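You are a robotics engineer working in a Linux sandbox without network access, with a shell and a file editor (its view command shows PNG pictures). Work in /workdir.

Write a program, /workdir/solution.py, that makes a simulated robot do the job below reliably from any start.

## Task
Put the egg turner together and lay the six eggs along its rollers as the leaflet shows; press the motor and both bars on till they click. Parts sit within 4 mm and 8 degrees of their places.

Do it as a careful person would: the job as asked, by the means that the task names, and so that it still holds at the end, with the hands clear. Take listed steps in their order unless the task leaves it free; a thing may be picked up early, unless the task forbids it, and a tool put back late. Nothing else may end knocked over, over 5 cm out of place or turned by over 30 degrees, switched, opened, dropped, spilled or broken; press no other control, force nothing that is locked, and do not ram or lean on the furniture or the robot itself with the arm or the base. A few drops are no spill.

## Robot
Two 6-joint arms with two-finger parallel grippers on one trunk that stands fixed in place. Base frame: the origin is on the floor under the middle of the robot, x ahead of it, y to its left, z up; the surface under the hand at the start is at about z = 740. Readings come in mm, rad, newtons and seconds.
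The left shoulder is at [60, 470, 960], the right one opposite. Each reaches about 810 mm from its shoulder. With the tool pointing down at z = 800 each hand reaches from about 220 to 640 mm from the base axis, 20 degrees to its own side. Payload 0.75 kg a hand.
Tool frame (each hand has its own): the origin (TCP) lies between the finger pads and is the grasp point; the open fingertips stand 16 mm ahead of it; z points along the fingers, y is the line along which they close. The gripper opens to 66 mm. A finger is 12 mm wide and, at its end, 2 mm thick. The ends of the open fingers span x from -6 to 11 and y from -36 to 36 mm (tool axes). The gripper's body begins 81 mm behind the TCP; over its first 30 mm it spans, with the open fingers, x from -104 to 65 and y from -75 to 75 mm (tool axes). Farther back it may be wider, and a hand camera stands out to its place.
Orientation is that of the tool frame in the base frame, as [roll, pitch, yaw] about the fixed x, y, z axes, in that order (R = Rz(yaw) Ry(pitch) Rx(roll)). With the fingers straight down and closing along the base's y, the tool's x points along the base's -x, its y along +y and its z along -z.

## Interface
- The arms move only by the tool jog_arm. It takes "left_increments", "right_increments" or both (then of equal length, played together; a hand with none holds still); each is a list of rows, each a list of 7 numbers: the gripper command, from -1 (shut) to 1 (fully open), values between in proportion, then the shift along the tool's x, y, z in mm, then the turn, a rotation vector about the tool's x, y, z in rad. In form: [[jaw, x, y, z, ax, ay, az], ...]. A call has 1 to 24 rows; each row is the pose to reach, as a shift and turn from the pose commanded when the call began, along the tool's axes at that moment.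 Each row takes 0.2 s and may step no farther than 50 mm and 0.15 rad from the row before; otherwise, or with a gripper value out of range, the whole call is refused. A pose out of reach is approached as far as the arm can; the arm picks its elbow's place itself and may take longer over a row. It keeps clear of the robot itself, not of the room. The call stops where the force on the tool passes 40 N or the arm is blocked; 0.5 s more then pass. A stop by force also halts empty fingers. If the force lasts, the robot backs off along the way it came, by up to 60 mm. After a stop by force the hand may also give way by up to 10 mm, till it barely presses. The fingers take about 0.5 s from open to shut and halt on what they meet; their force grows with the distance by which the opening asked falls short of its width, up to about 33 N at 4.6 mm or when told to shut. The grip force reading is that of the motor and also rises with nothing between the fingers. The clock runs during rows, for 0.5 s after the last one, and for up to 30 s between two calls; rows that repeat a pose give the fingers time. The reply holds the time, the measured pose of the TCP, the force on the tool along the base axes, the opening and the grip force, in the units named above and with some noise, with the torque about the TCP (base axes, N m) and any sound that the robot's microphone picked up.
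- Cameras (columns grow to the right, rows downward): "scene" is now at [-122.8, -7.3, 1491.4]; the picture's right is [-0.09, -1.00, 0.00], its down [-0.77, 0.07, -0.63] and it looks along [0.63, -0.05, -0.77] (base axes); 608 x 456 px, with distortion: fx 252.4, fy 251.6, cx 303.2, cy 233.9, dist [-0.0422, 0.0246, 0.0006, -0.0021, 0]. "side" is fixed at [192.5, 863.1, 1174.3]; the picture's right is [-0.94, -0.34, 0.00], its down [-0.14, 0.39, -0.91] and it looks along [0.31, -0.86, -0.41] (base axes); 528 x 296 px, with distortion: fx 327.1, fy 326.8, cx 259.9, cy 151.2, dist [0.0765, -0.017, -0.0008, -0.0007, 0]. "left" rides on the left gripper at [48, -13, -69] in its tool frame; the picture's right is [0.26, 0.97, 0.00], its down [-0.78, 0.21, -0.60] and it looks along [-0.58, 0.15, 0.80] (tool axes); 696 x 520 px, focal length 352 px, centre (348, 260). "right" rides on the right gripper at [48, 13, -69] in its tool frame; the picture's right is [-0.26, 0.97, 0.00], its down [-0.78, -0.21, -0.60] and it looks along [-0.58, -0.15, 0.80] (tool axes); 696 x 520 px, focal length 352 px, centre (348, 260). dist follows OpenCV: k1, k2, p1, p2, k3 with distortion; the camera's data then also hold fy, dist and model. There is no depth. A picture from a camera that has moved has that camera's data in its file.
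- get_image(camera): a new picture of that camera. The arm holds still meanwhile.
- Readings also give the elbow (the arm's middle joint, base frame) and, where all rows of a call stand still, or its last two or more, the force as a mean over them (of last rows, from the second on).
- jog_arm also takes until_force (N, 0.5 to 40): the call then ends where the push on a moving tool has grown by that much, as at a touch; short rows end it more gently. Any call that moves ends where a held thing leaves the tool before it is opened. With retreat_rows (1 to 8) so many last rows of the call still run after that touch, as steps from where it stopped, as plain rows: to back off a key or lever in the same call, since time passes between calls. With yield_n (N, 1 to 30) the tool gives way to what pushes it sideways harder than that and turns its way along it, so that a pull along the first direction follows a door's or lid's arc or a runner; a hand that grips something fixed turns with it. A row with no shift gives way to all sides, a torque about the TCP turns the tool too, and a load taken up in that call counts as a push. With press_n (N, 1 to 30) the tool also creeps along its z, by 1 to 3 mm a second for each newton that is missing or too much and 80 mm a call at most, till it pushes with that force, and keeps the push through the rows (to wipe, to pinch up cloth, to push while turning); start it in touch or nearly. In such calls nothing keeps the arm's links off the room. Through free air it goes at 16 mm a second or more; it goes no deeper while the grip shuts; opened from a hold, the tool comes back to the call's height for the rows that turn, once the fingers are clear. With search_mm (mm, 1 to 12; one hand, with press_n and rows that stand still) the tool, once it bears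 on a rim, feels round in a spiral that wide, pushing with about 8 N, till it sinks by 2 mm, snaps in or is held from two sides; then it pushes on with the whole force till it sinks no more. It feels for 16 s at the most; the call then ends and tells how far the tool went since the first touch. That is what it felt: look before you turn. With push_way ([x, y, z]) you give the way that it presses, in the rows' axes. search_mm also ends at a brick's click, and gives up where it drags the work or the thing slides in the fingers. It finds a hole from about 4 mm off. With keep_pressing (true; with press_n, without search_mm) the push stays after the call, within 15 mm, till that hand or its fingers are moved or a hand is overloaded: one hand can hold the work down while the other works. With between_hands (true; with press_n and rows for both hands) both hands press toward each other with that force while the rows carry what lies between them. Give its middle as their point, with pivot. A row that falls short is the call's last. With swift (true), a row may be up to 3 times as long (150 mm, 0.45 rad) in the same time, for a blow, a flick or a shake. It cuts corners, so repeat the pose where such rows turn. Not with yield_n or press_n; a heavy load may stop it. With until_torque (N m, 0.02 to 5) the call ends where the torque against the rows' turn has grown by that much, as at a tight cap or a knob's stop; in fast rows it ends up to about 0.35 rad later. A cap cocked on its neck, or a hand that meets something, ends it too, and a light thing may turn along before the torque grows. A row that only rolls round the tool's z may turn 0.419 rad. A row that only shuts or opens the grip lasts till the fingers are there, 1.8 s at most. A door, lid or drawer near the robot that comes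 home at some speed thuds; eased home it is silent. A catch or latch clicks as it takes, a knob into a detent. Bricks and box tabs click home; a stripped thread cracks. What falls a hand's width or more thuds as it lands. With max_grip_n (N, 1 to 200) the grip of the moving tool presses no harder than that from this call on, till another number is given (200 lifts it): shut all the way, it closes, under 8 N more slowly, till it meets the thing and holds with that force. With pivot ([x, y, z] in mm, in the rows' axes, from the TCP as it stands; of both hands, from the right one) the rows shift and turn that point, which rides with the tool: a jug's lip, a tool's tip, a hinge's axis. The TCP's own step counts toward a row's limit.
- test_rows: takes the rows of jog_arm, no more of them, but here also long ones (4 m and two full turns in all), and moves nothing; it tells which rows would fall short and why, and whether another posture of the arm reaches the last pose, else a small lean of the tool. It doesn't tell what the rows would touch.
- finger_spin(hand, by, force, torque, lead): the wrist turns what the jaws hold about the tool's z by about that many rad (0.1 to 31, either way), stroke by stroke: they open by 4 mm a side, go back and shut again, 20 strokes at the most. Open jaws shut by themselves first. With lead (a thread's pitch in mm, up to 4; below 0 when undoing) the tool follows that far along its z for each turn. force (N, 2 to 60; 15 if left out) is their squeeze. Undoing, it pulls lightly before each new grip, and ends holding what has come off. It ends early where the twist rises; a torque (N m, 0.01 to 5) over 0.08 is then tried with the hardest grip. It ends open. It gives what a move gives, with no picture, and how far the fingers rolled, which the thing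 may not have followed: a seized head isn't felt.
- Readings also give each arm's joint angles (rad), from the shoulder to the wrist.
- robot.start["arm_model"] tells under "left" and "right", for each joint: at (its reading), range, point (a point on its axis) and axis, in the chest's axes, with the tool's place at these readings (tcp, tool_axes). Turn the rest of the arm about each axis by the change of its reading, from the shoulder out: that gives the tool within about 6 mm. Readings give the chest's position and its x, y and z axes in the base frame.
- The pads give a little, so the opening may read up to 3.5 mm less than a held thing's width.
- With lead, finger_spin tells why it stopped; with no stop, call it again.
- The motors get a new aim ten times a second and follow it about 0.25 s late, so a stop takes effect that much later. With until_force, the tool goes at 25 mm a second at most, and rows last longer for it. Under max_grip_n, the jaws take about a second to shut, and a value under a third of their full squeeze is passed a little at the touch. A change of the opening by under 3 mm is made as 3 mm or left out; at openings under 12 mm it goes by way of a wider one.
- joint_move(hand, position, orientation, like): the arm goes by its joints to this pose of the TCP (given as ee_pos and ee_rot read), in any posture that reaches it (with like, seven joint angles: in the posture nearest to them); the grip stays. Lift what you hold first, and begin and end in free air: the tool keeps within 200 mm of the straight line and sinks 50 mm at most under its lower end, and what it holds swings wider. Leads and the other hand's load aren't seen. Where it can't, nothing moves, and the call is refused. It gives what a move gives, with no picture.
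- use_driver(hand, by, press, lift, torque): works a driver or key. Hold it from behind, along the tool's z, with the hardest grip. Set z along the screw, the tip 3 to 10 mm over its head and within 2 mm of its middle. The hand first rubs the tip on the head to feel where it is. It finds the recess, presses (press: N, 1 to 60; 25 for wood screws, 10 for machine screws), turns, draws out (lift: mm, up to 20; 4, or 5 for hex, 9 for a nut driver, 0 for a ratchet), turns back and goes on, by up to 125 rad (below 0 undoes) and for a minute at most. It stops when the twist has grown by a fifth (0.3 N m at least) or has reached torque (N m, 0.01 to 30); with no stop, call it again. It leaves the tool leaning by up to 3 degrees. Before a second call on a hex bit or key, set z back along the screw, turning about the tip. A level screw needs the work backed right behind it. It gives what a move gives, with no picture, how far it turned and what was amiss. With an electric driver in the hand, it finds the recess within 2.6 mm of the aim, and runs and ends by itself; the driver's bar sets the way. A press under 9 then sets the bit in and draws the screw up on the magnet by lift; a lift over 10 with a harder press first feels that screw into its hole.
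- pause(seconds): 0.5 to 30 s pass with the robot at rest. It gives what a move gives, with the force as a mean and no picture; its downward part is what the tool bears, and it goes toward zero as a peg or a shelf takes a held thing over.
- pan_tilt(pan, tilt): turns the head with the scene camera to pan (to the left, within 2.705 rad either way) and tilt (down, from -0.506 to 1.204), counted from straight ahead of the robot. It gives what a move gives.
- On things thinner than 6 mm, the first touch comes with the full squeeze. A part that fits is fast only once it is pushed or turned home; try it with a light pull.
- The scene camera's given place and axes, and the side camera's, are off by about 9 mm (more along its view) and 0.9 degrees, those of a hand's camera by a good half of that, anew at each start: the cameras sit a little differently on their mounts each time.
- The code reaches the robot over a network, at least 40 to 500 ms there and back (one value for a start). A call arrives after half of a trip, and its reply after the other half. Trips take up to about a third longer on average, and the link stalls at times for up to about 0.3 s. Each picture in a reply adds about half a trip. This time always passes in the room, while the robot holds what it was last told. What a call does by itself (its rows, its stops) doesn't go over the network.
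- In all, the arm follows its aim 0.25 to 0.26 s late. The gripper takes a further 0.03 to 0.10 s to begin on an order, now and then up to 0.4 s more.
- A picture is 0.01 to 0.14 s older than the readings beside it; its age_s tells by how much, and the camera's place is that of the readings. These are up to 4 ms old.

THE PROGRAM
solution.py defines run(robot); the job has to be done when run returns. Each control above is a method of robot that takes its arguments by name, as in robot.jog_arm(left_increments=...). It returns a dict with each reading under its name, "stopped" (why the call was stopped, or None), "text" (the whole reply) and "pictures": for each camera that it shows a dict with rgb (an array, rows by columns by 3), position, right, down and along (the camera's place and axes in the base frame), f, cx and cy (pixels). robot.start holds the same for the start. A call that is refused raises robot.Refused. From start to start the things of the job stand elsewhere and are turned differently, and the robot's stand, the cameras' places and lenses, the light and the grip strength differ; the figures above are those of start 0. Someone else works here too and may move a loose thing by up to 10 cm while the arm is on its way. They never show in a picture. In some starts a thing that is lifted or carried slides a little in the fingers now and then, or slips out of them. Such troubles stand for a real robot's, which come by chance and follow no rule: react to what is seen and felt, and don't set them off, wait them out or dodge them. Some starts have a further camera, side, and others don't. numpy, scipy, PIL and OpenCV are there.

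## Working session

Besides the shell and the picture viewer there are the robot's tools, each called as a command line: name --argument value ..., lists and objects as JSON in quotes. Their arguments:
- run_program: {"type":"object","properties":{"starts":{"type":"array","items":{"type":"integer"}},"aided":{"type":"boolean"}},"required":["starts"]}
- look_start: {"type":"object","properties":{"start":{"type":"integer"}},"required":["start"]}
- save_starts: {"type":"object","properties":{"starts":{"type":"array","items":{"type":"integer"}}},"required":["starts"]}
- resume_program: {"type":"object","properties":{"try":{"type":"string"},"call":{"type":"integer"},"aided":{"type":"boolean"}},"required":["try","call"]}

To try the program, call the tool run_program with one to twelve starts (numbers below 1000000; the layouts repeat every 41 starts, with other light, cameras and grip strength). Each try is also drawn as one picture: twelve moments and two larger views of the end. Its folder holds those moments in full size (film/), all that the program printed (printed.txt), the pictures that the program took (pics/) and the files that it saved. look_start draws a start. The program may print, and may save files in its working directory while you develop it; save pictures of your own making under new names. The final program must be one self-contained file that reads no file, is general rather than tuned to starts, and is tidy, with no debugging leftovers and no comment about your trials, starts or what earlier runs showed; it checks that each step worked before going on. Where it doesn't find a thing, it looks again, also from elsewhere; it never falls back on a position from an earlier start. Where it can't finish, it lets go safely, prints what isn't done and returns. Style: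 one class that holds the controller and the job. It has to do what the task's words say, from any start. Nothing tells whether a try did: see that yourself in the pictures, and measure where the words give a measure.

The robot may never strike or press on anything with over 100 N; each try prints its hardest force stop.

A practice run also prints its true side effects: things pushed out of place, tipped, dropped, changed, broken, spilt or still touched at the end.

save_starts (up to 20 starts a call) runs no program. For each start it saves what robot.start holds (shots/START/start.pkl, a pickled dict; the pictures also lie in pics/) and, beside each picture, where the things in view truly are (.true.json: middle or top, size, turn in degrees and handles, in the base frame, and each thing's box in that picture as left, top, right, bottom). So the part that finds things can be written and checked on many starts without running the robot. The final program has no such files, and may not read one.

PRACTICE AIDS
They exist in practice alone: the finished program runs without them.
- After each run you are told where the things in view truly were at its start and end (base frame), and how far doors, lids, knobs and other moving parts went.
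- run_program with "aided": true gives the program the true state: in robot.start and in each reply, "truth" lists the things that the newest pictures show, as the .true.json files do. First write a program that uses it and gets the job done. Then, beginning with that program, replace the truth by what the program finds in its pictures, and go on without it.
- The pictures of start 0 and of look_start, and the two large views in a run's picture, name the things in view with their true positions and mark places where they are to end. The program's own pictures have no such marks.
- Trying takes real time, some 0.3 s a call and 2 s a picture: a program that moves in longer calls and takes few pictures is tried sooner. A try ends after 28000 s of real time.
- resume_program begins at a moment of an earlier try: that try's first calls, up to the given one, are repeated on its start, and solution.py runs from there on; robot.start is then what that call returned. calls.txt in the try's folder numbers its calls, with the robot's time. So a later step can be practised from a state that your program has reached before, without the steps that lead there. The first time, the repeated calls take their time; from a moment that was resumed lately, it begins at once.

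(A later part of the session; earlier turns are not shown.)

```bash
cd /workdir && cat src/a_math.py src/b_shape.py src/c_vision.py
```

```text
from functools import lru_cache
from itertools import product

import cv2
import numpy as np
from scipy.optimize import least_squares
from scipy.spatial import ConvexHull
from scipy.spatial.transform import Rotation

X, Y, Z = np.eye(3)
TABLE = 740.0


class Record:
    """A bundle of named values."""

    def __init__(self, **values):
        vars(self).update(values)


class Trouble(Exception):
    """A step did not work out."""


class Lost(Trouble):
    """Something has to be looked for anew."""


# ---------------------------------------------------------------- poses (4 x 4, mm)

def unit(v):
    return v / (np.linalg.norm(v, axis=-1, keepdims=True) + 1e-12)


def pose(place=(0, 0, 0), axes=None):
    out = np.eye(4)
    out[:3, 3] = place
    if axes is not None:
        out[:3, :3] = axes
    return out


def spin(vector):
    return cv2.Rodrigues(np.asarray(vector, float))[0]


def turn_of(axes):
    return Rotation.from_matrix(axes[:3, :3]).as_rotvec()


def screw(step):
    return pose(step[:3], spin(step[3:]))


def inverse(at):
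    return pose(-at[:3, :3].T @ at[:3, 3], at[:3, :3].T)


def apply(at, points):
    return points @ at[:3, :3].T + at[:3, 3]


def shifted(at, by):
    return pose(at[:3, 3] + by, at[:3, :3])


def nudged(at, step):
    """Shift a pose and turn it about its own origin, both along the outer axes."""
    return pose(at[:3, 3] + step[:3], spin(step[3:]) @ at[:3, :3])


def offset(start, end):
    """The step that nudges start onto end."""
    return np.r_[end[:3, 3] - start[:3, 3], turn_of(end[:3, :3] @ start[:3, :3].T)]


def along(axis, up=Z):
    """Axes whose x is axis and whose z is as near to up as that allows."""
    axis = unit(np.asarray(axis, float))
    side = np.cross(up, axis)
    side = unit(side if np.linalg.norm(side) > 1e-6 else np.cross(axis, X if abs(axis[0]) < 0.9 else Y))
    return np.c_[axis, side, np.cross(axis, side)]


# ---------------------------------------------------------------- arm kinematics

LOWEST = np.array([-3.05, -1.81, 0.21, -3.05, 0.05, -3.05])
HIGHEST = np.array([3.05, 1.22, 3.1, 3.05, 2.19, 3.05])
WORK_LOWEST = np.array([-1.0, -1.0, 0.45, -1.6, 0.3, -2.85])
WORK_HIGHEST = np.array([1.7, 1.21, 2.7, 1.6, 2.05, 2.85])
SHOULDER = {"left": np.array([60.0, 470, 960]), "right": np.array([60.0, -470, 960])}
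MIRROR = {"left": np.array([-1, 1, 1, -1, 1, -1]), "right": np.ones(6)}
UPPER_ARM, FOREARM, HAND_LENGTH = np.array([60.0, 0, 300]), 300.0, 199.7


def forward(hand, joints):
    q = joints * MIRROR[hand]
    upper = spin(Z * q[0]) @ spin(Y * q[1])
    fore = upper @ spin(Y * q[2])
    tool = fore @ spin(Z * q[3]) @ spin(Y * q[4]) @ spin(Z * q[5])
    return pose(SHOULDER[hand] + upper @ UPPER_ARM + fore[:, 2] * FOREARM + tool[:, 2] * HAND_LENGTH, tool)


def backward(hand, tools):
    """Elbow-up joint angles for one tool pose or a stack of them; NaN where out of reach."""
    wrist = tools[..., :3, 3] - tools[..., :3, 2] * HAND_LENGTH - SHOULDER[hand]
    span, upper = np.linalg.norm(wrist, axis=-1), np.linalg.norm(UPPER_ARM)
    yaw = np.arctan2(wrist[..., 1], wrist[..., 0])
    dip = np.arccos(wrist[..., 2] / span)
    with np.errstate(invalid="ignore"):
        shoulder = dip - np.arccos((upper ** 2 + span ** 2 - FOREARM ** 2) / (2 * upper * span))
        fore = dip + np.arccos((FOREARM ** 2 + span ** 2 - upper ** 2) / (2 * FOREARM * span))
    shoulder = shoulder - np.arctan2(UPPER_ARM[0], UPPER_ARM[2])
    cy, sy, cf, sf = np.cos(yaw), np.sin(yaw), np.cos(fore), np.sin(fore)
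    rows = [np.stack(r, -1) for r in ((cy * cf, sy * cf, -sf), (-sy, cy, 0 * cy), (cy * sf, sy * sf, cf))]
    m = np.stack(rows, -2) @ tools[..., :3, :3]
    wrist_joints = (np.arctan2(m[..., 1, 2], m[..., 0, 2]), np.arccos(np.clip(m[..., 2, 2], -1, 1)),
                    np.arctan2(m[..., 2, 1], -m[..., 2, 0]))
    return np.stack([yaw, shoulder, fore - shoulder, *wrist_joints], -1) * MIRROR[hand]


def jacobian(hand, joints):
    """How the tool moves (mm, rad) for each joint."""
    now = forward(hand, joints)
    return np.array([offset(now, forward(hand, joints + 1e-5 * e)) / 1e-5 for e in np.eye(6)]).T


def pose_for(arm, joints):
    """Where the tool truly is at these readings of the joints."""
    return shifted(forward(arm.hand, joints + arm.zero), arm.base)


def joints_for(arm, tools):
    """What the joints read with the tool truly at a pose, or at each of several."""
    return backward(arm.hand, pose(-arm.base) @ tools) - arm.zero


def strain(arm, tools):
    """How awkward tool poses are for an arm; infinite where it cannot work."""
    q = joints_for(arm, tools)
    room = np.minimum(q - WORK_LOWEST, WORK_HIGHEST - q)
    with np.errstate(invalid="ignore"):
        cost = (np.maximum(1 - room / [0.3, 0.12, 0.3, 0.5, 0.3, 0.5], 0) ** 2 * [1, 2, 1, 1, 1, 1]).sum(-1)
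        return np.where((room > 0).all(-1), cost + 0.1 * q[..., 3] ** 2, np.inf)


def wobble(arm, tools):
    """Strain for fine work: a nearly straight elbow also magnifies the scatter of the arm's aim."""
    bend = joints_for(arm, tools)[..., 2] - np.arctan2(UPPER_ARM[0], UPPER_ARM[2])
    return strain(arm, tools) + np.nan_to_num(0.3 / np.tan(np.clip(bend, 0.2, np.pi / 2)) ** 2)


SOFTNESS = np.array([0.8, 4, 4, 1.2, 5, 2.3]) / 1000  # a joint's friction is all there after so long a move


def lag(hand, joints, sense):
    """How far the joints rest beyond their command, by sag and by friction against the sense of their last motion."""
    reach = np.linalg.norm(forward(hand, joints)[:2, 3] - SHOULDER[hand][:2])
    band = np.array([2.8, 1 + 0.035 * reach, 7, 3.2, 3.7, 4.7])
    sag = np.array([0, max(3, 0.025 * reach - 7.5) + band[1], 5.5 * np.sin(joints[1] + joints[2]), 0, 1.3, 0])
    return (sag - band * sense) / 1000


# ---------------------------------------------------------------- shapes made of convex pieces

MOST_FACES = 16


def convex(corners, step=2.5):
    """A convex piece: its face planes, and points along its edges with the two faces that meet there."""
    corners = np.asarray(corners, float)
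    hull = ConvexHull(corners)
    edges = []
    for a, (face, others) in enumerate(zip(hull.simplices, hull.neighbors)):
        for k, b in enumerate(others):
            normals = hull.equations[[a, b], :3]
            if a < b and normals[0] @ normals[1] < 0.97:
                start, end = corners[np.sort(np.delete(face, k))]
                count = max(1, int(np.linalg.norm(end - start) / step + 0.37))
                edges += [(start + (end - start) * (i + 0.5) / count, unit(end - start), *normals) for i in range(count)]
    return Record(corners=[corners], planes=[np.unique(hull.equations.round(5), axis=0)],
                  edges=np.array(edges), rims=np.zeros((0, 2, 3)), walls=np.zeros((0, 9)))


def box(xs, ys, zs):
    return convex(list(product(xs, ys, zs)))


def circle(at, place, radius, step=2.0):
    angles = np.linspace(0, 2 * np.pi, max(12, int(2 * np.pi * radius / step + 0.37)), endpoint=False)
    out = np.c_[0 * angles, np.cos(angles), np.sin(angles)]
    return np.stack([apply(at, out * radius + X * place), np.cross(X, out) @ at[:3, :3].T], 1)


def lathe(profile, at=np.eye(4), rims=(), smooth=False, step=2.0):
    """A body of revolution about the x axis of at. Profile and extra rims are (x, radius) pairs."""
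    profile = np.array(profile, float)
    around = np.linspace(0, 2 * np.pi, MOST_FACES - 2, endpoint=False)
    out = np.c_[0 * around, np.cos(around), np.sin(around)]
    piece = Record(corners=[], planes=[], edges=np.zeros((0, 4, 3)), walls=[])
    for (x0, r0), (x1, r1) in zip(profile, profile[1:]):
        if x1 > x0:
            piece.corners.append(apply(at, np.r_[out * r0 + X * x0, out * r1 + X * x1]))
            piece.planes.append(np.unique(ConvexHull(piece.corners[-1]).equations.round(4), axis=0))
            count = max(1, int(np.hypot(x1 - x0, r1 - r0) / step + 0.37))
            for share in (np.arange(count) + 0.5) / count:
                middle = apply(at, X * (x0 + (x1 - x0) * share))
                piece.walls.append([*middle, *at[:3, 0], r0 + (r1 - r0) * share, (r1 - r0) / (x1 - x0), 0])
    rings = [circle(at, *rim) for rim in [*rims, *([] if smooth else profile)]]
    piece.rims, piece.walls = np.concatenate([np.zeros((0, 2, 3)), *rings]), np.array(piece.walls)
    return piece


def upright(x, y, z=0):
    return pose((x, y, z), along(Z, -X))


def solids_of(corners, planes):
    faces = np.tile([0.0, 0, 0, -1e3], (len(planes), max(map(len, planes)), 1))
    for slot, own in zip(faces, planes):
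        slot[:len(own)] = own
    middles = np.array([(c.min(0) + c.max(0)) / 2 for c in corners])
    radii = np.array([np.linalg.norm(c - m, axis=1).max() for c, m in zip(corners, middles)])
    return Record(faces=faces, middles=middles, radii=radii)


def shape(*pieces, marks=()):
    """Join pieces; edges that a neighbouring piece continues flush are no edges of the whole."""
    corners = [c for piece in pieces for c in piece.corners]
    solids = solids_of(corners, [p for piece in pieces for p in piece.planes])
    edges = np.concatenate([piece.edges for piece in pieces])
    if len(edges):
        at, first, second = edges[:, 0], edges[:, 2], edges[:, 3]
        one, other, both = (distance(solids, at + 0.3 * unit(way)) < 0
                            for way in (first - second, second - first, first + second))
        edges = edges[((one == other) & ~both) | ((one != other) & both)]
    lines = np.concatenate([edges[:, :2], *[piece.rims for piece in pieces], *marks])
    return Record(solids=solids, lines=lines, walls=np.concatenate([piece.walls for piece in pieces]),
                  corners=np.concatenate(corners), hulls=corners)


def distance(solids, points, beyond=30.0):
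    """How far each point lies outside the solids (never overestimated, capped at beyond)."""
    gaps = np.linalg.norm(points[:, None] - solids.middles, axis=2) - solids.radii
    point, solid = np.nonzero(gaps < beyond)
    faces = solids.faces[solid]
    out = np.full(len(points), beyond)
    depth = (np.einsum("nmk,nk->nm", faces[..., :3], points[point]) + faces[..., 3]).max(1)
    np.minimum.at(out, point, np.maximum(depth, gaps[point, solid]))
    return out


def hidden(solids, eye, points, skin=0.25):
    """Which points have a solid between them and the eye."""
    rays, to_middle = unit(points - eye), solids.middles - eye
    aside = (to_middle ** 2).sum(1) - (rays @ to_middle.T) ** 2
    point, solid = np.nonzero(aside < solids.radii ** 2)
    faces = solids.faces[solid]
    at_eye = (solids.faces[..., :3] @ eye + solids.faces[..., 3])[solid] + skin
    at_point = np.einsum("nmk,nk->nm", faces[..., :3], points[point]) + faces[..., 3] + skin
    cross = at_point / (at_point - at_eye + 1e-9)
    enter = np.where(at_point > 0, np.where(at_eye > 0, 2, cross), 0).max(1)
    leave = np.where((at_point <= 0) & (at_eye > 0), cross, 1).min(1)
    out = np.zeros(len(points), bool)
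    out[point[enter < leave]] = True
    return out


def outline(model, eye):
    """Points and directions of all the lines that a shape shows to an eye, hidden ones included."""
    middle, axis, radius, slope = model.walls[:, :3], model.walls[:, 3:6], model.walls[:, 6:7], model.walls[:, 7:8]
    ahead = ((eye - middle) * axis).sum(1, keepdims=True)
    toward = eye - middle - ahead * axis
    cos = (radius + slope * ahead) / (np.linalg.norm(toward, axis=1, keepdims=True) + 1e-9)
    grazed = np.abs(cos[:, 0]) < 1
    toward, sin = unit(toward), np.sqrt(1 - np.minimum(cos ** 2, 1))
    lines = [model.lines]
    for side in (-1, 1):
        out = cos * toward + side * sin * np.cross(axis, toward)
        points = middle + radius * out
        lines.append(np.stack([points, unit(np.cross(out - slope * axis, points - eye))], 1)[grazed])
    lines = np.concatenate(lines)
    return lines[:, 0], lines[:, 1]


# ---------------------------------------------------------------- fitting shapes to pictures

FOCAL, CENTRE, SIZE = 352.0, np.array([348.0, 260.0]), (696, 520)


def pixels(points):
    return points[..., :2] / np.maximum(points[..., 2:], 1.0) * FOCAL + CENTRE


def sample(image, spots):
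    spots = np.ascontiguousarray(spots, np.float32)
    flat = spots if spots.ndim == 3 else spots[:, None]
    values = cv2.remap(image, flat, None, cv2.INTER_LINEAR, borderMode=cv2.BORDER_REPLICATE)
    return values if spots.ndim == 3 else values[:, 0]


def slopes(image, blur):
    image = cv2.GaussianBlur(image, (0, 0), blur)
    return cv2.Sobel(image, cv2.CV_32F, 1, 0, scale=1 / 8), cv2.Sobel(image, cv2.CV_32F, 0, 1, scale=1 / 8)


@lru_cache(maxsize=6)
def view_slopes(view, colour):
    """The slopes of a picture, or of one colour's map in it."""
    if colour:
        return slopes(colour_map(view, colour) * 100, 1.2)
    return slopes(np.sqrt(view.rgb.astype(np.float32) + 10) * 16, 0.8)


def rimmed(mask):
    return np.pad(mask[2:-2, 2:-2], 2, constant_values=1)


def silhouette(model, seen, grow=0):
    """The mask of a shape whose pose in the camera's axes is seen."""
    mask = np.zeros(SIZE[::-1], np.uint8)
    for hull in model.hulls:
        points = apply(seen, hull)
        front, back = points[points[:, 2] > 2], points[points[:, 2] <= 2]
        if len(front):
            share = (front[:, None, 2:] - 2) / (front[:, None, 2:] - back[:, 2:])
            cut = (front[:, None] + share * (back - front[:, None])).reshape(-1, 3)
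            polygon = cv2.convexHull(pixels(np.r_[front, cut]).astype(np.float32))
            cv2.fillConvexPoly(mask, np.round(polygon * 8).astype(np.int32), 1, shift=3)
    return cv2.dilate(mask, np.ones((2 * grow + 1,) * 2, np.uint8)) if grow else mask


def contour(model, at, view, others=(), most=900):
    """The visible line points of a shape: in its own axes, in pixels, and their normals in the picture."""
    seen = inverse(view.camera) @ at
    eye = inverse(seen)[:3, 3]
    points, ways = outline(model, eye)
    ahead = apply(seen, points)
    spots = pixels(ahead)
    ways = pixels(ahead + 0.1 * ways @ seen[:3, :3].T) - spots
    column, row = np.clip(spots.round().astype(int), 0, np.array(SIZE) - 1).T
    index = np.nonzero((ahead[:, 2] > 10) & (view.blocked[row, column] == 0)
                       & (np.linalg.norm(ways, axis=1) * ahead[:, 2] > 0.02 * FOCAL))[0]
    index = index[::len(index) // (2 * most) + 1]
    index = index[~hidden(model.solids, eye, points[index])]
    for other, other_at in others:
        index = index[~hidden(other.solids, apply(inverse(other_at), view.camera[:3, 3]),
                              apply(inverse(other_at) @ at, points[index]), skin=-0.5)]
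    return Record(index=index, points=points[index], spots=spots[index], depth=ahead[index, 2],
                  normals=unit(ways[index])[:, ::-1] * [1, -1], eye=eye, seen=seen)


def outward(model, line):
    """+1 or -1 where a line point lies on the silhouette and its normal points out or in, else 0."""
    aside = 0.9 * line.normals @ line.seen[:2, :3]
    hits = [hidden(model.solids, line.eye, line.eye + 4 * (line.points + side * aside - line.eye), 0) for side in (-1, 1)]
    return hits[0].astype(int) - hits[1]


def edge_profiles(view, line, reach, colour, signs):
    """Edge strength along each normal, and where its peaks lie."""
    steps = np.arange(-reach - 1, reach + 2)
    path = line.spots[:, None] + line.normals[:, None] * steps[:, None]
    beside = line.normals[:, None, ::-1] * [1, -1]
    across = 0
    for shift in (-1.5, 0, 1.5):
        dx, dy = (sample(s, path + shift * beside).reshape(*path.shape[:2], -1) for s in view_slopes(view, colour))
        across = across + (dx * line.normals[:, None, :1] + dy * line.normals[:, None, 1:]) / 3
    strength = np.maximum(-signs[:, None] * across[..., 0], 0) if colour else np.linalg.norm(across, axis=2)
    before, middle, after = strength[:, :-2], strength[:, 1:-1], strength[:, 2:]
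    peak = (middle >= before) & (middle > after) & (middle > 1.2) & (sample(view.blocked, path[:, 1:-1]) == 0)
    where = steps[1:-1] + 0.5 * (before - after) / np.minimum(before - 2 * middle + after, -1e-6)
    return np.where(peak, where, 0), np.where(peak, np.minimum(middle / 8, 1), 0)


def matches(where, strength, expected, spread):
    """Softly assign each line point to the edges near its expected offset."""
    odds = strength * np.exp(-0.5 * ((where - expected[:, None]) / spread) ** 2)
    total = odds.sum(1)
    return (odds * where).sum(1) / (total + 1e-9), total / (total + 0.25)


def fit(model, at, views, loose, reaches=(12, 5, 3), others=(), colour=None, axes=np.eye(3), prior=None):
    """Move a shape onto its edges in pictures. Loose says how far (mm, rad) it may be from prior along axes.

    With a colour, only the silhouette in that colour's map counts. The result holds the pose, the share of the
    visible lines that found an edge (score) and lie right on it (sharp), their number, and what they tell of the pose.
    """
    prior = at if prior is None else prior
    turn = np.kron(np.eye(2), axes)
    stiffness = turn @ np.diag(1 / np.square(loose)) @ turn.T
    result = Record(at=at, score=0.0, sharp=0.0, count=0, information=np.zeros((6, 6)))
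    for reach in reaches:
        lines = []
        for view in views:
            line = contour(model, at, view, others, 900 // len(views))
            signs = outward(model, line) if colour and len(line.index) else np.ones(len(line.index))
            keep = signs != 0
            if keep.sum() >= 8:
                line = Record(points=line.points[keep], spots=line.spots[keep], normals=line.normals[keep])
                profiles = edge_profiles(view, line, reach, colour, signs[keep])
                lines.append((line.points, line.spots, line.normals, np.tile(view.camera, (keep.sum(), 1, 1)), *profiles))
        if not lines:
            return result
        points, spots, normals, cameras, where, strength = map(np.concatenate, zip(*lines))
        for spread in np.geomspace(reach / 1.6, max(reach / 4, 0.8), 6):
            world = apply(at, points)
            ahead = np.einsum("nij,ni->nj", cameras[:, :3, :3], world - cameras[:, :3, 3])
            now = ((pixels(ahead) - spots) * normals).sum(1)
            target, weight = matches(where, strength, now, spread)
            push = np.c_[normals, -(normals * ahead[:, :2]).sum(1) / ahead[:, 2]] * FOCAL / ahead[:, 2:]
            push = np.einsum("nij,nj->ni", cameras[:, :3, :3], push)
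            rates = np.c_[push, np.cross(world - at[:3, 3], push)]
            information = rates.T @ (rates * weight[:, None]) / (4 + spread ** 2)
            pull = rates.T @ (weight * (target - now)) / (4 + spread ** 2)
            at = nudged(at, np.linalg.solve(information + stiffness, 1.3 * pull + stiffness @ offset(at, prior)))
        miss, strong = np.abs(where - now[:, None]), np.minimum(strength / 0.3, 1)
        result = Record(at=at, score=(strong * (miss < 1.3)).max(1).mean(), count=len(miss), information=information,
                        sharp=(strong * np.exp(-2 * miss ** 2)).max(1).mean())
    return result
```

```bash
cd /workdir && cat src/d_models.py src/e_colour.py src/f_kinds.py
```

```text
# ---------------------------------------------------------------- the gripper

MOUNT = {"left": pose((49.5, -12.7, -69.9), spin((-0.5442, -0.4188, 1.2636))),
         "right": pose((48.3, 13.2, -69.9), spin((-0.4484, -0.5826, 1.7584)))}
FULL_OPENING = 66.0
PAD = np.array([3.5, 0, 16])


def stroke(start, end, count):
    start, end = np.array(start, float), np.array(end, float)
    return np.array([(start + (end - start) * (i + 0.5) / count, unit(end - start)) for i in range(count)])


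@lru_cache(maxsize=None)
def fingers(opening):
    """Both wedge-shaped fingers; only the lines that show well in the hand's camera are kept."""
    pieces, marks = [], []
    for side in (-1, 1):
        points = np.array([(-1.5, 0, 15.24), (8.52, 0, 15.48), (-1.5, 1.55, 15.24), (8.52, 1.55, 15.48),
                           (-20.88, 5.37, -39.24), (18.88, 5.56, -38.28), (-20.88, 26, -39.24), (18.88, 26, -38.28),
                           (2.22, 1.76, -2.22), (-10.88, 5.37, -39.0), (9.26, 5.56, -38.51)])
        points = (points + Y * opening / 2) * [1, side, 1]
        marks += [stroke(points[a], points[b], count)
                  for a, b, count in ((0, 1, 20), (1, 3, 3), (0, 4, 40), (1, 5, 40), (3, 7, 40), (8, 9, 24), (8, 10, 24))]
        root = [(x, side * (opening / 2 + y), z) for x, z in ((-21, -38), (19, -38), (-30, -81), (32, -50), (36, -81))
                for y in (5, 36)]
        pieces += [convex(points[:8]), convex(root)]
    for piece in pieces:
        piece.edges = piece.edges[:0]
    return shape(*pieces, marks=marks)


def wire(corners, step):
    """Points along the lines between every two of some corners."""
    corners = np.array(corners, float)
    return np.concatenate([np.linspace(a, b, int(np.linalg.norm(b - a) / step) + 2)
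                           for k, a in enumerate(corners) for b in corners[:k]])


def finger_points():
    """Points on the finger on the +y side when shut: close together on its end, farther apart on the rest."""
    def ring(back):
        return [(3.5 + side * (5 + 0.28 * back), y, 16 - back) for side in (-1, 0, 1) for y in (0.1 * back, 1.6 + 0.45 * back)]

    end = [point for back in (0, 2, 4.5, 7.5, 11, 15, 19, 24, 29) for point in ring(back)]
    end += [(x, y, 16) for x in (1, 6) for y in (0, 1.6)]
    rest = [point for back in range(35, 72, 7) for point in ring(back)]
    return np.array(end), np.r_[rest, [(x, 28, z) for x in (-26, -13, 0, 13, 26) for z in (-56, -66)]]


FINGER_END, FINGER_REST = finger_points()
BODY = np.concatenate([*(wire([(x, -75, z), (x, 75, z)], 11) for x in (-24, 22) for z in (-74, -105)),
                       *(wire([(-24, y, z), (22, y, z)], 12) for y in (-75, 75) for z in (-74, -90, -105)),
                       *(wire([(x, -28, z), (x, 28, z)], 12) for x, z in ((44, -64), (65, -74), (62, -92), (-60, -105),
                                                                       (-92, -93), (-106, -105), (-106, -135))),
                       circle(upright(0, 0), -160, 48, 25)[:, 0]])


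# ---------------------------------------------------------------- the parts, each in its own axes

FLOOR, AXLE_HEIGHT, WALL_HEIGHT, GEAR_LINE = 8.0, 28.0, 36.0, 58.4
SLOTS = -70.0 + 28 * np.arange(7)
MOTOR_SLOT = -98.0
TUBE = (95.2, 74.2)
FAR_PEGS = ((GEAR_LINE, -122.2, 44.3), (GEAR_LINE, 122.2, 44.3))
NEAR_PEGS = ((-104.3, -91.2, 36.5), (-104.3, 119.2, 36.5))


def wall(x, ends, slots):
    cuts = [ends[0], *(y + side for y in slots for side in (-4.45, 4.45)), ends[1]]
    xs = (x - 3.08, x + 3.08)
    return [box(xs, ends, (FLOOR, 24)), *(box(xs, cuts[k:k + 2], (24, WALL_HEIGHT)) for k in range(0, len(cuts), 2))]


def build_frame():
    pieces = [box((-115.2, 115), (-132.1, 132.1), (0, FLOOR)), *wall(-103.25, (-91, 119), SLOTS[::2]),
              *wall(GEAR_LINE - 10, (-115.2, 115.2), SLOTS), *wall(GEAR_LINE + 10, (-115.2, 115.2), [MOTOR_SLOT, *SLOTS])]
    for x, y, z in FAR_PEGS + NEAR_PEGS:
        pieces += [box((x - 7.85, x + 7.85), (y - 7, y + 7), (FLOOR, z)),
                   lathe([(0, 3.8), (9.8, 3.8), (11.3, 2.3)], upright(x, y, z))]
    pieces.append(lathe([(FLOOR, 10), (34, 10)], upright(*TUBE), rims=[(34, 6.2), (32.1, 4.3)]))
    pieces += [box(xs, ys, (FLOOR, 13.6)) for xs, ys in (((71.5, 113.6), (-124.3, -120.5)), ((71.5, 113.6), (-75.5, -71.7)),
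                                                        ((109.8, 113.6), (-124.3, -71.7)))]
    return shape(*pieces)


def build_holders():
    """The roller rack, the gear rack, the egg board and the thermometer's stand, which are screwed down as a set."""
    pieces = [box((-122.6, 70), (175, 375.2), (0, FLOOR)), box((104.3, 144.7), (185.6, 366), (0, FLOOR)),
              box((-34.8, 113.2), (-372.4, -168.4), (0.9, 8.9)), box((-136.8, -84.8), (-346.2, -294.2), (0.9, 8.9)),
              lathe([(8.9, 10.9), (34.9, 10.9)], upright(-110.8, -320.2), rims=[(34.9, 4.9)])]
    for x in (-108.5, 43.1, 63.2):
        pieces += wall(x, (178.9, 371.3), 203.1 + 48 * np.arange(4))
    for x in (114.5, 134.5):
        pieces += wall(x, (199.8, 351.8), (217.8, 275.8, 333.8))
    pieces += [box((x - 20, x + 20), (y - 2.5, y + 2.5), (8.9, 13.4)) for x in (0.2, 78.2) for y in -353.3 + 33.15 * np.arange(6)]
    return shape(*pieces)


def rod(start, end, radius, **options):
    return lathe([(start, radius), (end, radius)], **options)


def build_roller():
    flanges = (-73.6, -8.05, 57.6)
    feet = [(x + side * 1.5, 14.4) for x in flanges for side in (-1, 1)][1:-1]
    return shape(rod(-90, -75.1, 3.97), rod(59.1, 90.3, 3.97), rod(-73.6, 57.6, 14.1, smooth=True, rims=feet),
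                 rod(70.6, 81.6, 15), *(rod(x - 1.48, x + 1.48, 18) for x in flanges))


def build_motor():
    body = convex([(x * (17 - cut), y * (22 - cut), z) for x in (-1, 1) for y in (-1, 1) for cut, z in ((0, 0), (0, 40), (2, 42))])
    label = [(-9.1, -15.1, 42), (9.1, -15.1, 42), (9.1, 15.1, 42), (-9.1, 15.1, 42)]
    shaft = pose((0, 0, 20))
    return shape(body, rod(-39.4, -28.7, 14.8, at=shaft), rod(-28.7, -17, 2.9, at=shaft, smooth=True),
                 marks=[stroke(label[k - 1], label[k], 14) for k in range(4)])


def build_bar(half_width, pegs):
    holes = (pegs[1][1] - pegs[0][1]) / 2
    half_length = holes + (10 if half_width > 10 else 8)
    return shape(box((-half_width, half_width), (-half_length, half_length), (0, 14.6)),
                 marks=[circle(upright(0, side * holes), 14.6, 4.1) for side in (-1, 1)])


def build_thermometer():
    return shape(rod(-25, 0, 3.9), lathe([(0, 20), (11, 20), (12, 19)], rims=[(0, 20), (12, 18.7)], smooth=True),
                 marks=[circle(np.eye(4), 12, 1.3)])


def build_egg():
    """The pointed end lies toward +x."""
    angles = np.linspace(0.06, np.pi - 0.06, 21)
    x = -np.cos(angles)
    return shape(lathe(np.c_[26.5 * x, 19.85 * np.sin(angles) * (1 - 0.16 * x + 0.04 * x * x)], smooth=True))


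FRAME, HOLDERS = build_frame(), build_holders()


# ---------------------------------------------------------------- colour maps (0 to 1)

def ramp(value, low, high):
    return np.clip((value - low) / (high - low), 0, 1)


PLAIN_COLOURS = {
    "finger": lambda r, g, b: np.exp(-(np.maximum(r, np.maximum(g, b)) / 58) ** 2),
    "yellow": lambda r, g, b: ramp(1 - b / g, 0.45, 0.6) * ramp(g / r, 0.55, 0.65) * ramp(r / g, 0.8, 0.9),
    "red": lambda r, g, b: ramp(r / g, 1.8, 2.4) * ramp(b / g, 0.55, 0.68),
    "green": lambda r, g, b: ramp(g / r, 1.1, 1.25) * ramp(g / b, 1.0, 1.1),
    "blue": lambda r, g, b: ramp(b / r, 1.2, 1.45) * ramp(b / g, 1.05, 1.2),
}
# These go by the logarithms of brightness, red over green and blue over green, each compared with the table's.
BROWN = np.array([4.3, 0.32, -0.36], np.float32)
TABLE_COLOURS = {
    "white": lambda light, red, blue: ramp(blue - red, 0.28, 0.45) * ramp(blue - red, 0.9, 0.75) * ramp(light, 0, 0.45),
    "black": lambda light, red, blue: ramp(blue - red, 0.2, 0.4) * ramp(blue - red, 0.9, 0.75),
    "shell": lambda light, red, blue: ramp(red - blue, 0.04, 0.17) * ramp(red, 0.45, 0.3) * ramp(red, -0.04, 0.04)
    * ramp(light, -0.1, 0.25),
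    "wood": lambda light, red, blue: ramp(light, 0.2, 0.5) * ramp(blue, 0.14, 0.04) * ramp(blue, -0.55, -0.35)
    * ramp(red, 0.04, -0.04) * ramp(red, -0.4, -0.25),
}


def channels(view):
    return cv2.split(cv2.GaussianBlur(view.rgb.astype(np.float32), (0, 0), 0.8) + 4)


def shades(view):
    red, green, blue = channels(view)
    return np.log(np.dstack([green, red / green, blue / green]))


def table_colour(view):
    """The shades of the bare table: the darker part of all that is brown, seen steeply and in front of the robot."""
    spots = np.mgrid[4:SIZE[0]:8, 4:SIZE[1]:8].reshape(2, -1).T
    ground = on_plane(view, spots, TABLE)
    found = shades(view)[spots[:, 1], spots[:, 0]]
    found = found[(view.blocked[spots[:, 1], spots[:, 0]] == 0) & (np.abs(ground[:, 0] - 480) < 240)
                  & (unit(view.camera[:3, 3] - ground)[:, 2] > 0.55)
                  & (np.abs(found[:, 1] - 0.33) < 0.17) & (np.abs(found[:, 2] + 0.36) < 0.2)]
    if len(found) < 30:
        return view.table
    return np.median(found[found[:, 0] <= np.percentile(found[:, 0], 30) + 0.4], 0)


@lru_cache(maxsize=16)
def colour_map(view, name):
    if name in PLAIN_COLOURS:
        return PLAIN_COLOURS[name](*channels(view))
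    return TABLE_COLOURS[name](*cv2.split(shades(view) - view.table))


def blobs(view, name, least):
    """Pixel lists of the patches of a colour, largest first."""
    mask = ((colour_map(view, name) > 0.5) & (view.blocked == 0)).astype(np.uint8)
    count, labels, stats, _ = cv2.connectedComponentsWithStats(mask)
    order = [k for k in np.argsort(-stats[:, 4]) if k and stats[k, 4] >= least]
    return [np.argwhere(labels == k)[:, ::-1].astype(float) for k in order]


def on_plane(view, spots, height):
    rays = np.concatenate([(spots - CENTRE) / FOCAL, np.ones_like(spots[..., :1])], -1) @ view.camera[:3, :3].T
    return view.camera[:3, 3] + rays * (height - view.camera[2, 3]) / np.minimum(rays[..., 2:], -0.05)


# ---------------------------------------------------------------- the kinds of part and how to take them

def pitched(degrees):
    return spin(Y * np.radians(degrees))


def grips(point, closing, leans, depth, width, cost=0.0, lean_cost=0.0, pointing=-Z, rough=False):
    """Grasps whose fingertips reach depth beyond point, leaning about the closing line, with the camera either side.

    A rough grasp only serves to move a part to where it can be taken well.
    """
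    found = []
    for lean, side in product(leans, (-1, 1)):
        ahead, across = spin(closing * np.radians(lean)) @ pointing, side * closing
        axes = np.c_[np.cross(across, ahead), across, ahead]
        found.append(Record(at=pose(point + ahead * depth - axes @ PAD, axes), width=width, rough=rough,
                            cost=cost + lean_cost * (lean / 30) ** 2))
    return found


def bar_grips(half_width):
    """Upright grasps, deep or shallow, and slanting ones for a bar that lies close before the robot's deck."""
    found = [grasp for y in (0, -20, 20, -40, 40, -56, 56) for lean in range(-40, 41, 10) for grasp in grips(
        np.array([0, y, 4.5 + abs(lean) / 12]), X, [lean], 0, 2 * half_width, (y / 35) ** 2, 0.2)]
    for y, (height, cost) in product((0, -30, 30), ((7, 1.5), (9, 4))):
        found += grips(np.array([0, y, height]), X, [0], 0, 2 * half_width, (y / 35) ** 2 + cost)
    for y, rise in product((0, -30, 30), (1.5, 2.3, 3, 3.6)):
        slant = spin(Y * np.arctan2(rise, half_width))
        found += grips(np.array([0, y, 3.2 + 1.5 * rise]), slant @ X, [0], 0, 2 * np.hypot(half_width, rise),
                       (y / 35) ** 2 + rise ** 2 / 3, pointing=slant @ -Z, rough=True)
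    return found


def kind(name, model, colour, seats, grasps, rests, engage, most_drop, **options):
    """Rests are the poses in which a part lies on the table. It meets its seat from engage mm above it."""
    defaults = dict(round=False, flip=None, force=200, clicks=False, least_drop=0.5, leeway=4, lean=0.02, stable=1,
                    yaw_step=30, middle=np.zeros(3), body=model, long=False,
                    asides=((0, 0), (0, 0), (0, 1.2), (0, -1.2), (1.2, 0), (-1.2, 0), (0, 2.2), (0, -2.2)))
    own = Record(name=name, model=model, colour=colour, seats=seats, grasps=grasps, rests=rests, engage=engage,
                 most_drop=most_drop, **{**defaults, **options})
    rolls = [pose(axes=spin(X * roll)) for roll in np.radians(np.arange(0, 360, 7.5) if own.round else [0])]
    own.turns = np.array(rolls + ([own.flip @ roll for roll in rolls] if own.flip is not None else []))
    own.skin = np.concatenate([points[::len(points) // 90 + 1] for points in (
        outline(own.body, Y * 1e4)[0], outline(own.body, Z * 1e4)[0], own.body.corners)])
    return own


HALF_TURN = pose(axes=spin(Z * np.pi))
IDLER = kind(
    "idler gear", shape(rod(-13, 13, 4), rod(-5.5, 5.5, 15.25)), "red", body=shape(rod(-13, 13, 4), rod(-5.5, 5.5, 13.4)),
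    seats=[pose((GEAR_LINE, y, AXLE_HEIGHT)) for y in SLOTS[1::2]],
    grasps=grips(np.zeros(3), X, [0], -6, 11) + grips(np.zeros(3), X, [0], -9, 11, 0.8)
    + grips(np.zeros(3), Y, range(-50, 51, 10), 2.5, 27, 0.8, 0.1),
    rests=[pose(Z * 13.4), pose(Z * 12.4, pitched(49))], engage=23, most_drop=13, round=True, flip=HALF_TURN, yaw_step=20,
    lean=0.12)
ROLLER = kind(
    "roller", build_roller(), "white",
    seats=[pose((GEAR_LINE - 76.1, y, AXLE_HEIGHT)) for y in SLOTS[::2]],
    grasps=[grasp for x, leans in ((10, [0]), (-26, [0]), (18, [-15, 15]), (-34, [-15, 15]), (25, [-30, 30]),
                                   (-41, [-30, 30]), (38, [0]), (-54, [0]))
            for grasp in grips(X * x, Y, leans, 5, 28, (x / 45) ** 2, 0.3)],
    rests=[pose(Z * 18), pose(Z * AXLE_HEIGHT)], engage=24, most_drop=8, round=True, yaw_step=5, lean=0.06)
MOTOR = kind(
    "motor", build_motor(), "black",
    seats=[pose((91.8, MOTOR_SLOT, FLOOR))],
    grasps=[grasp for lean in (-50, -45, *range(-40, 41, 10), 45, 50)
            for grasp in grips(np.array([lean / 8, 0, 29 + abs(lean) / 8]), Y, [lean], 4, 44, 0, 0.2)
            + grips(np.array([lean / 5, 0, 37]), Y, [lean], 4, 44, 1.5, 0.2)
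            + grips(np.array([0, -lean / 5, 35 + abs(lean) / 25]), X, [lean], 2, 34, 0.8, 0.2)],
    rests=[pose()], engage=29, most_drop=2, clicks=True, yaw_step=20, middle=Z * 25)
GEAR_BAR, FRONT_BAR = (kind(
    name, build_bar(half_width, pegs), colour,
    seats=[pose(np.mean(pegs, 0))],
    grasps=bar_grips(half_width),
    rests=[pose()], engage=12, most_drop=2, flip=HALF_TURN, clicks=True, yaw_step=4, middle=Z * 10, long=True, leeway=5.5,
    asides=((0, 0), (0, 1.8), (0, -1.8), (0, 0), (0, 3.4), (0, -3.4), (1.2, 0), (-1.2, 0), (0, 5), (0, -5)))
    for name, half_width, pegs, colour in (("wide bar", 15, FAR_PEGS, "green"), ("narrow bar", 8.1, NEAR_PEGS, "blue")))
THERMOMETER = kind(
    "thermometer", build_thermometer(), "white",
    seats=[upright(*TUBE, 35.6)],
    grasps=grips(X * 6, Y, range(0, 181, 10), 3.5, 40, pointing=-X),
    rests=[upright(0, 0, 25), pose(Z * 20), pose(Z * 12, pitched(90)), pose(Z * 16.8, pitched(-33))], stable=2,
    engage=26, most_drop=14, round=True, middle=X * 6, leeway=10, lean=0.1)
EGG = kind(
    "egg", build_egg(), "shell",
    seats=[pose((x, y, 47)) for x in (7.3, -58.4) for y in SLOTS[1::2]],
    grasps=grips(X * -3, Y, range(-50, 51, 10), 4, 40, 0, 0.3) + grips(X * -3, Y, range(-50, 51, 10), 2.2, 40, 1, 0.3)
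    + grips(np.zeros(3), X, [0], 4, 53, 1, rough=True),
    rests=[pose(Z * 19.8)], engage=14, most_drop=3.5, round=True, force=9, least_drop=1)
KINDS = (IDLER, ROLLER, MOTOR, GEAR_BAR, FRONT_BAR, THERMOMETER, EGG)
FRAME_KIND = kind("frame", FRAME, "yellow", [], [], [pose()], 0, 0, yaw_step=5, middle=Z * FLOOR)
HOLDERS_KIND = kind("holders", HOLDERS, "wood", [], [], [pose()], 0, 0, yaw_step=360, middle=Z * FLOOR)


def upturned(own, at):
    """Of the poses that a round part shows alike, the one whose z is nearest to up."""
    return pose(at[:3, 3], along(at[:3, 0], Z if abs(at[2, 0]) < 0.95 else -X)) if own.round else at


def misfit(own, at, goal):
    """The step from a part's pose to the nearest pose that looks like the goal."""
    steps = [offset(at, end) for end in ([goal] if own.flip is None else [goal, goal @ own.flip])]
    if own.round:
        ways = [goal[:3, 0]] if own.flip is None else [goal[:3, 0], -goal[:3, 0]]
        steps = [np.r_[steps[0][:3], unit(np.cross(at[:3, 0], way)) * np.arccos(np.clip(at[:3, 0] @ way, -1, 1))] for way in ways]
    return min(steps, key=lambda step: np.linalg.norm(step[3:]))


def seat_of(own, at, frame):
    """The number of the seat in which a part lies, if any. One that clicks may still stand proud of it."""
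    size = np.linalg.norm(own.skin, axis=1).max()
    for k, seat in enumerate(own.seats):
        step = misfit(own, at, frame @ seat)
        if (np.linalg.norm(step[:2]) < 3.2 and -(7 if own.clicks else 4) < step[2] < 4
                and np.linalg.norm(step[3:]) < min(0.12, (6 if own.clicks else 4) / size)):
            return k
    return None
```

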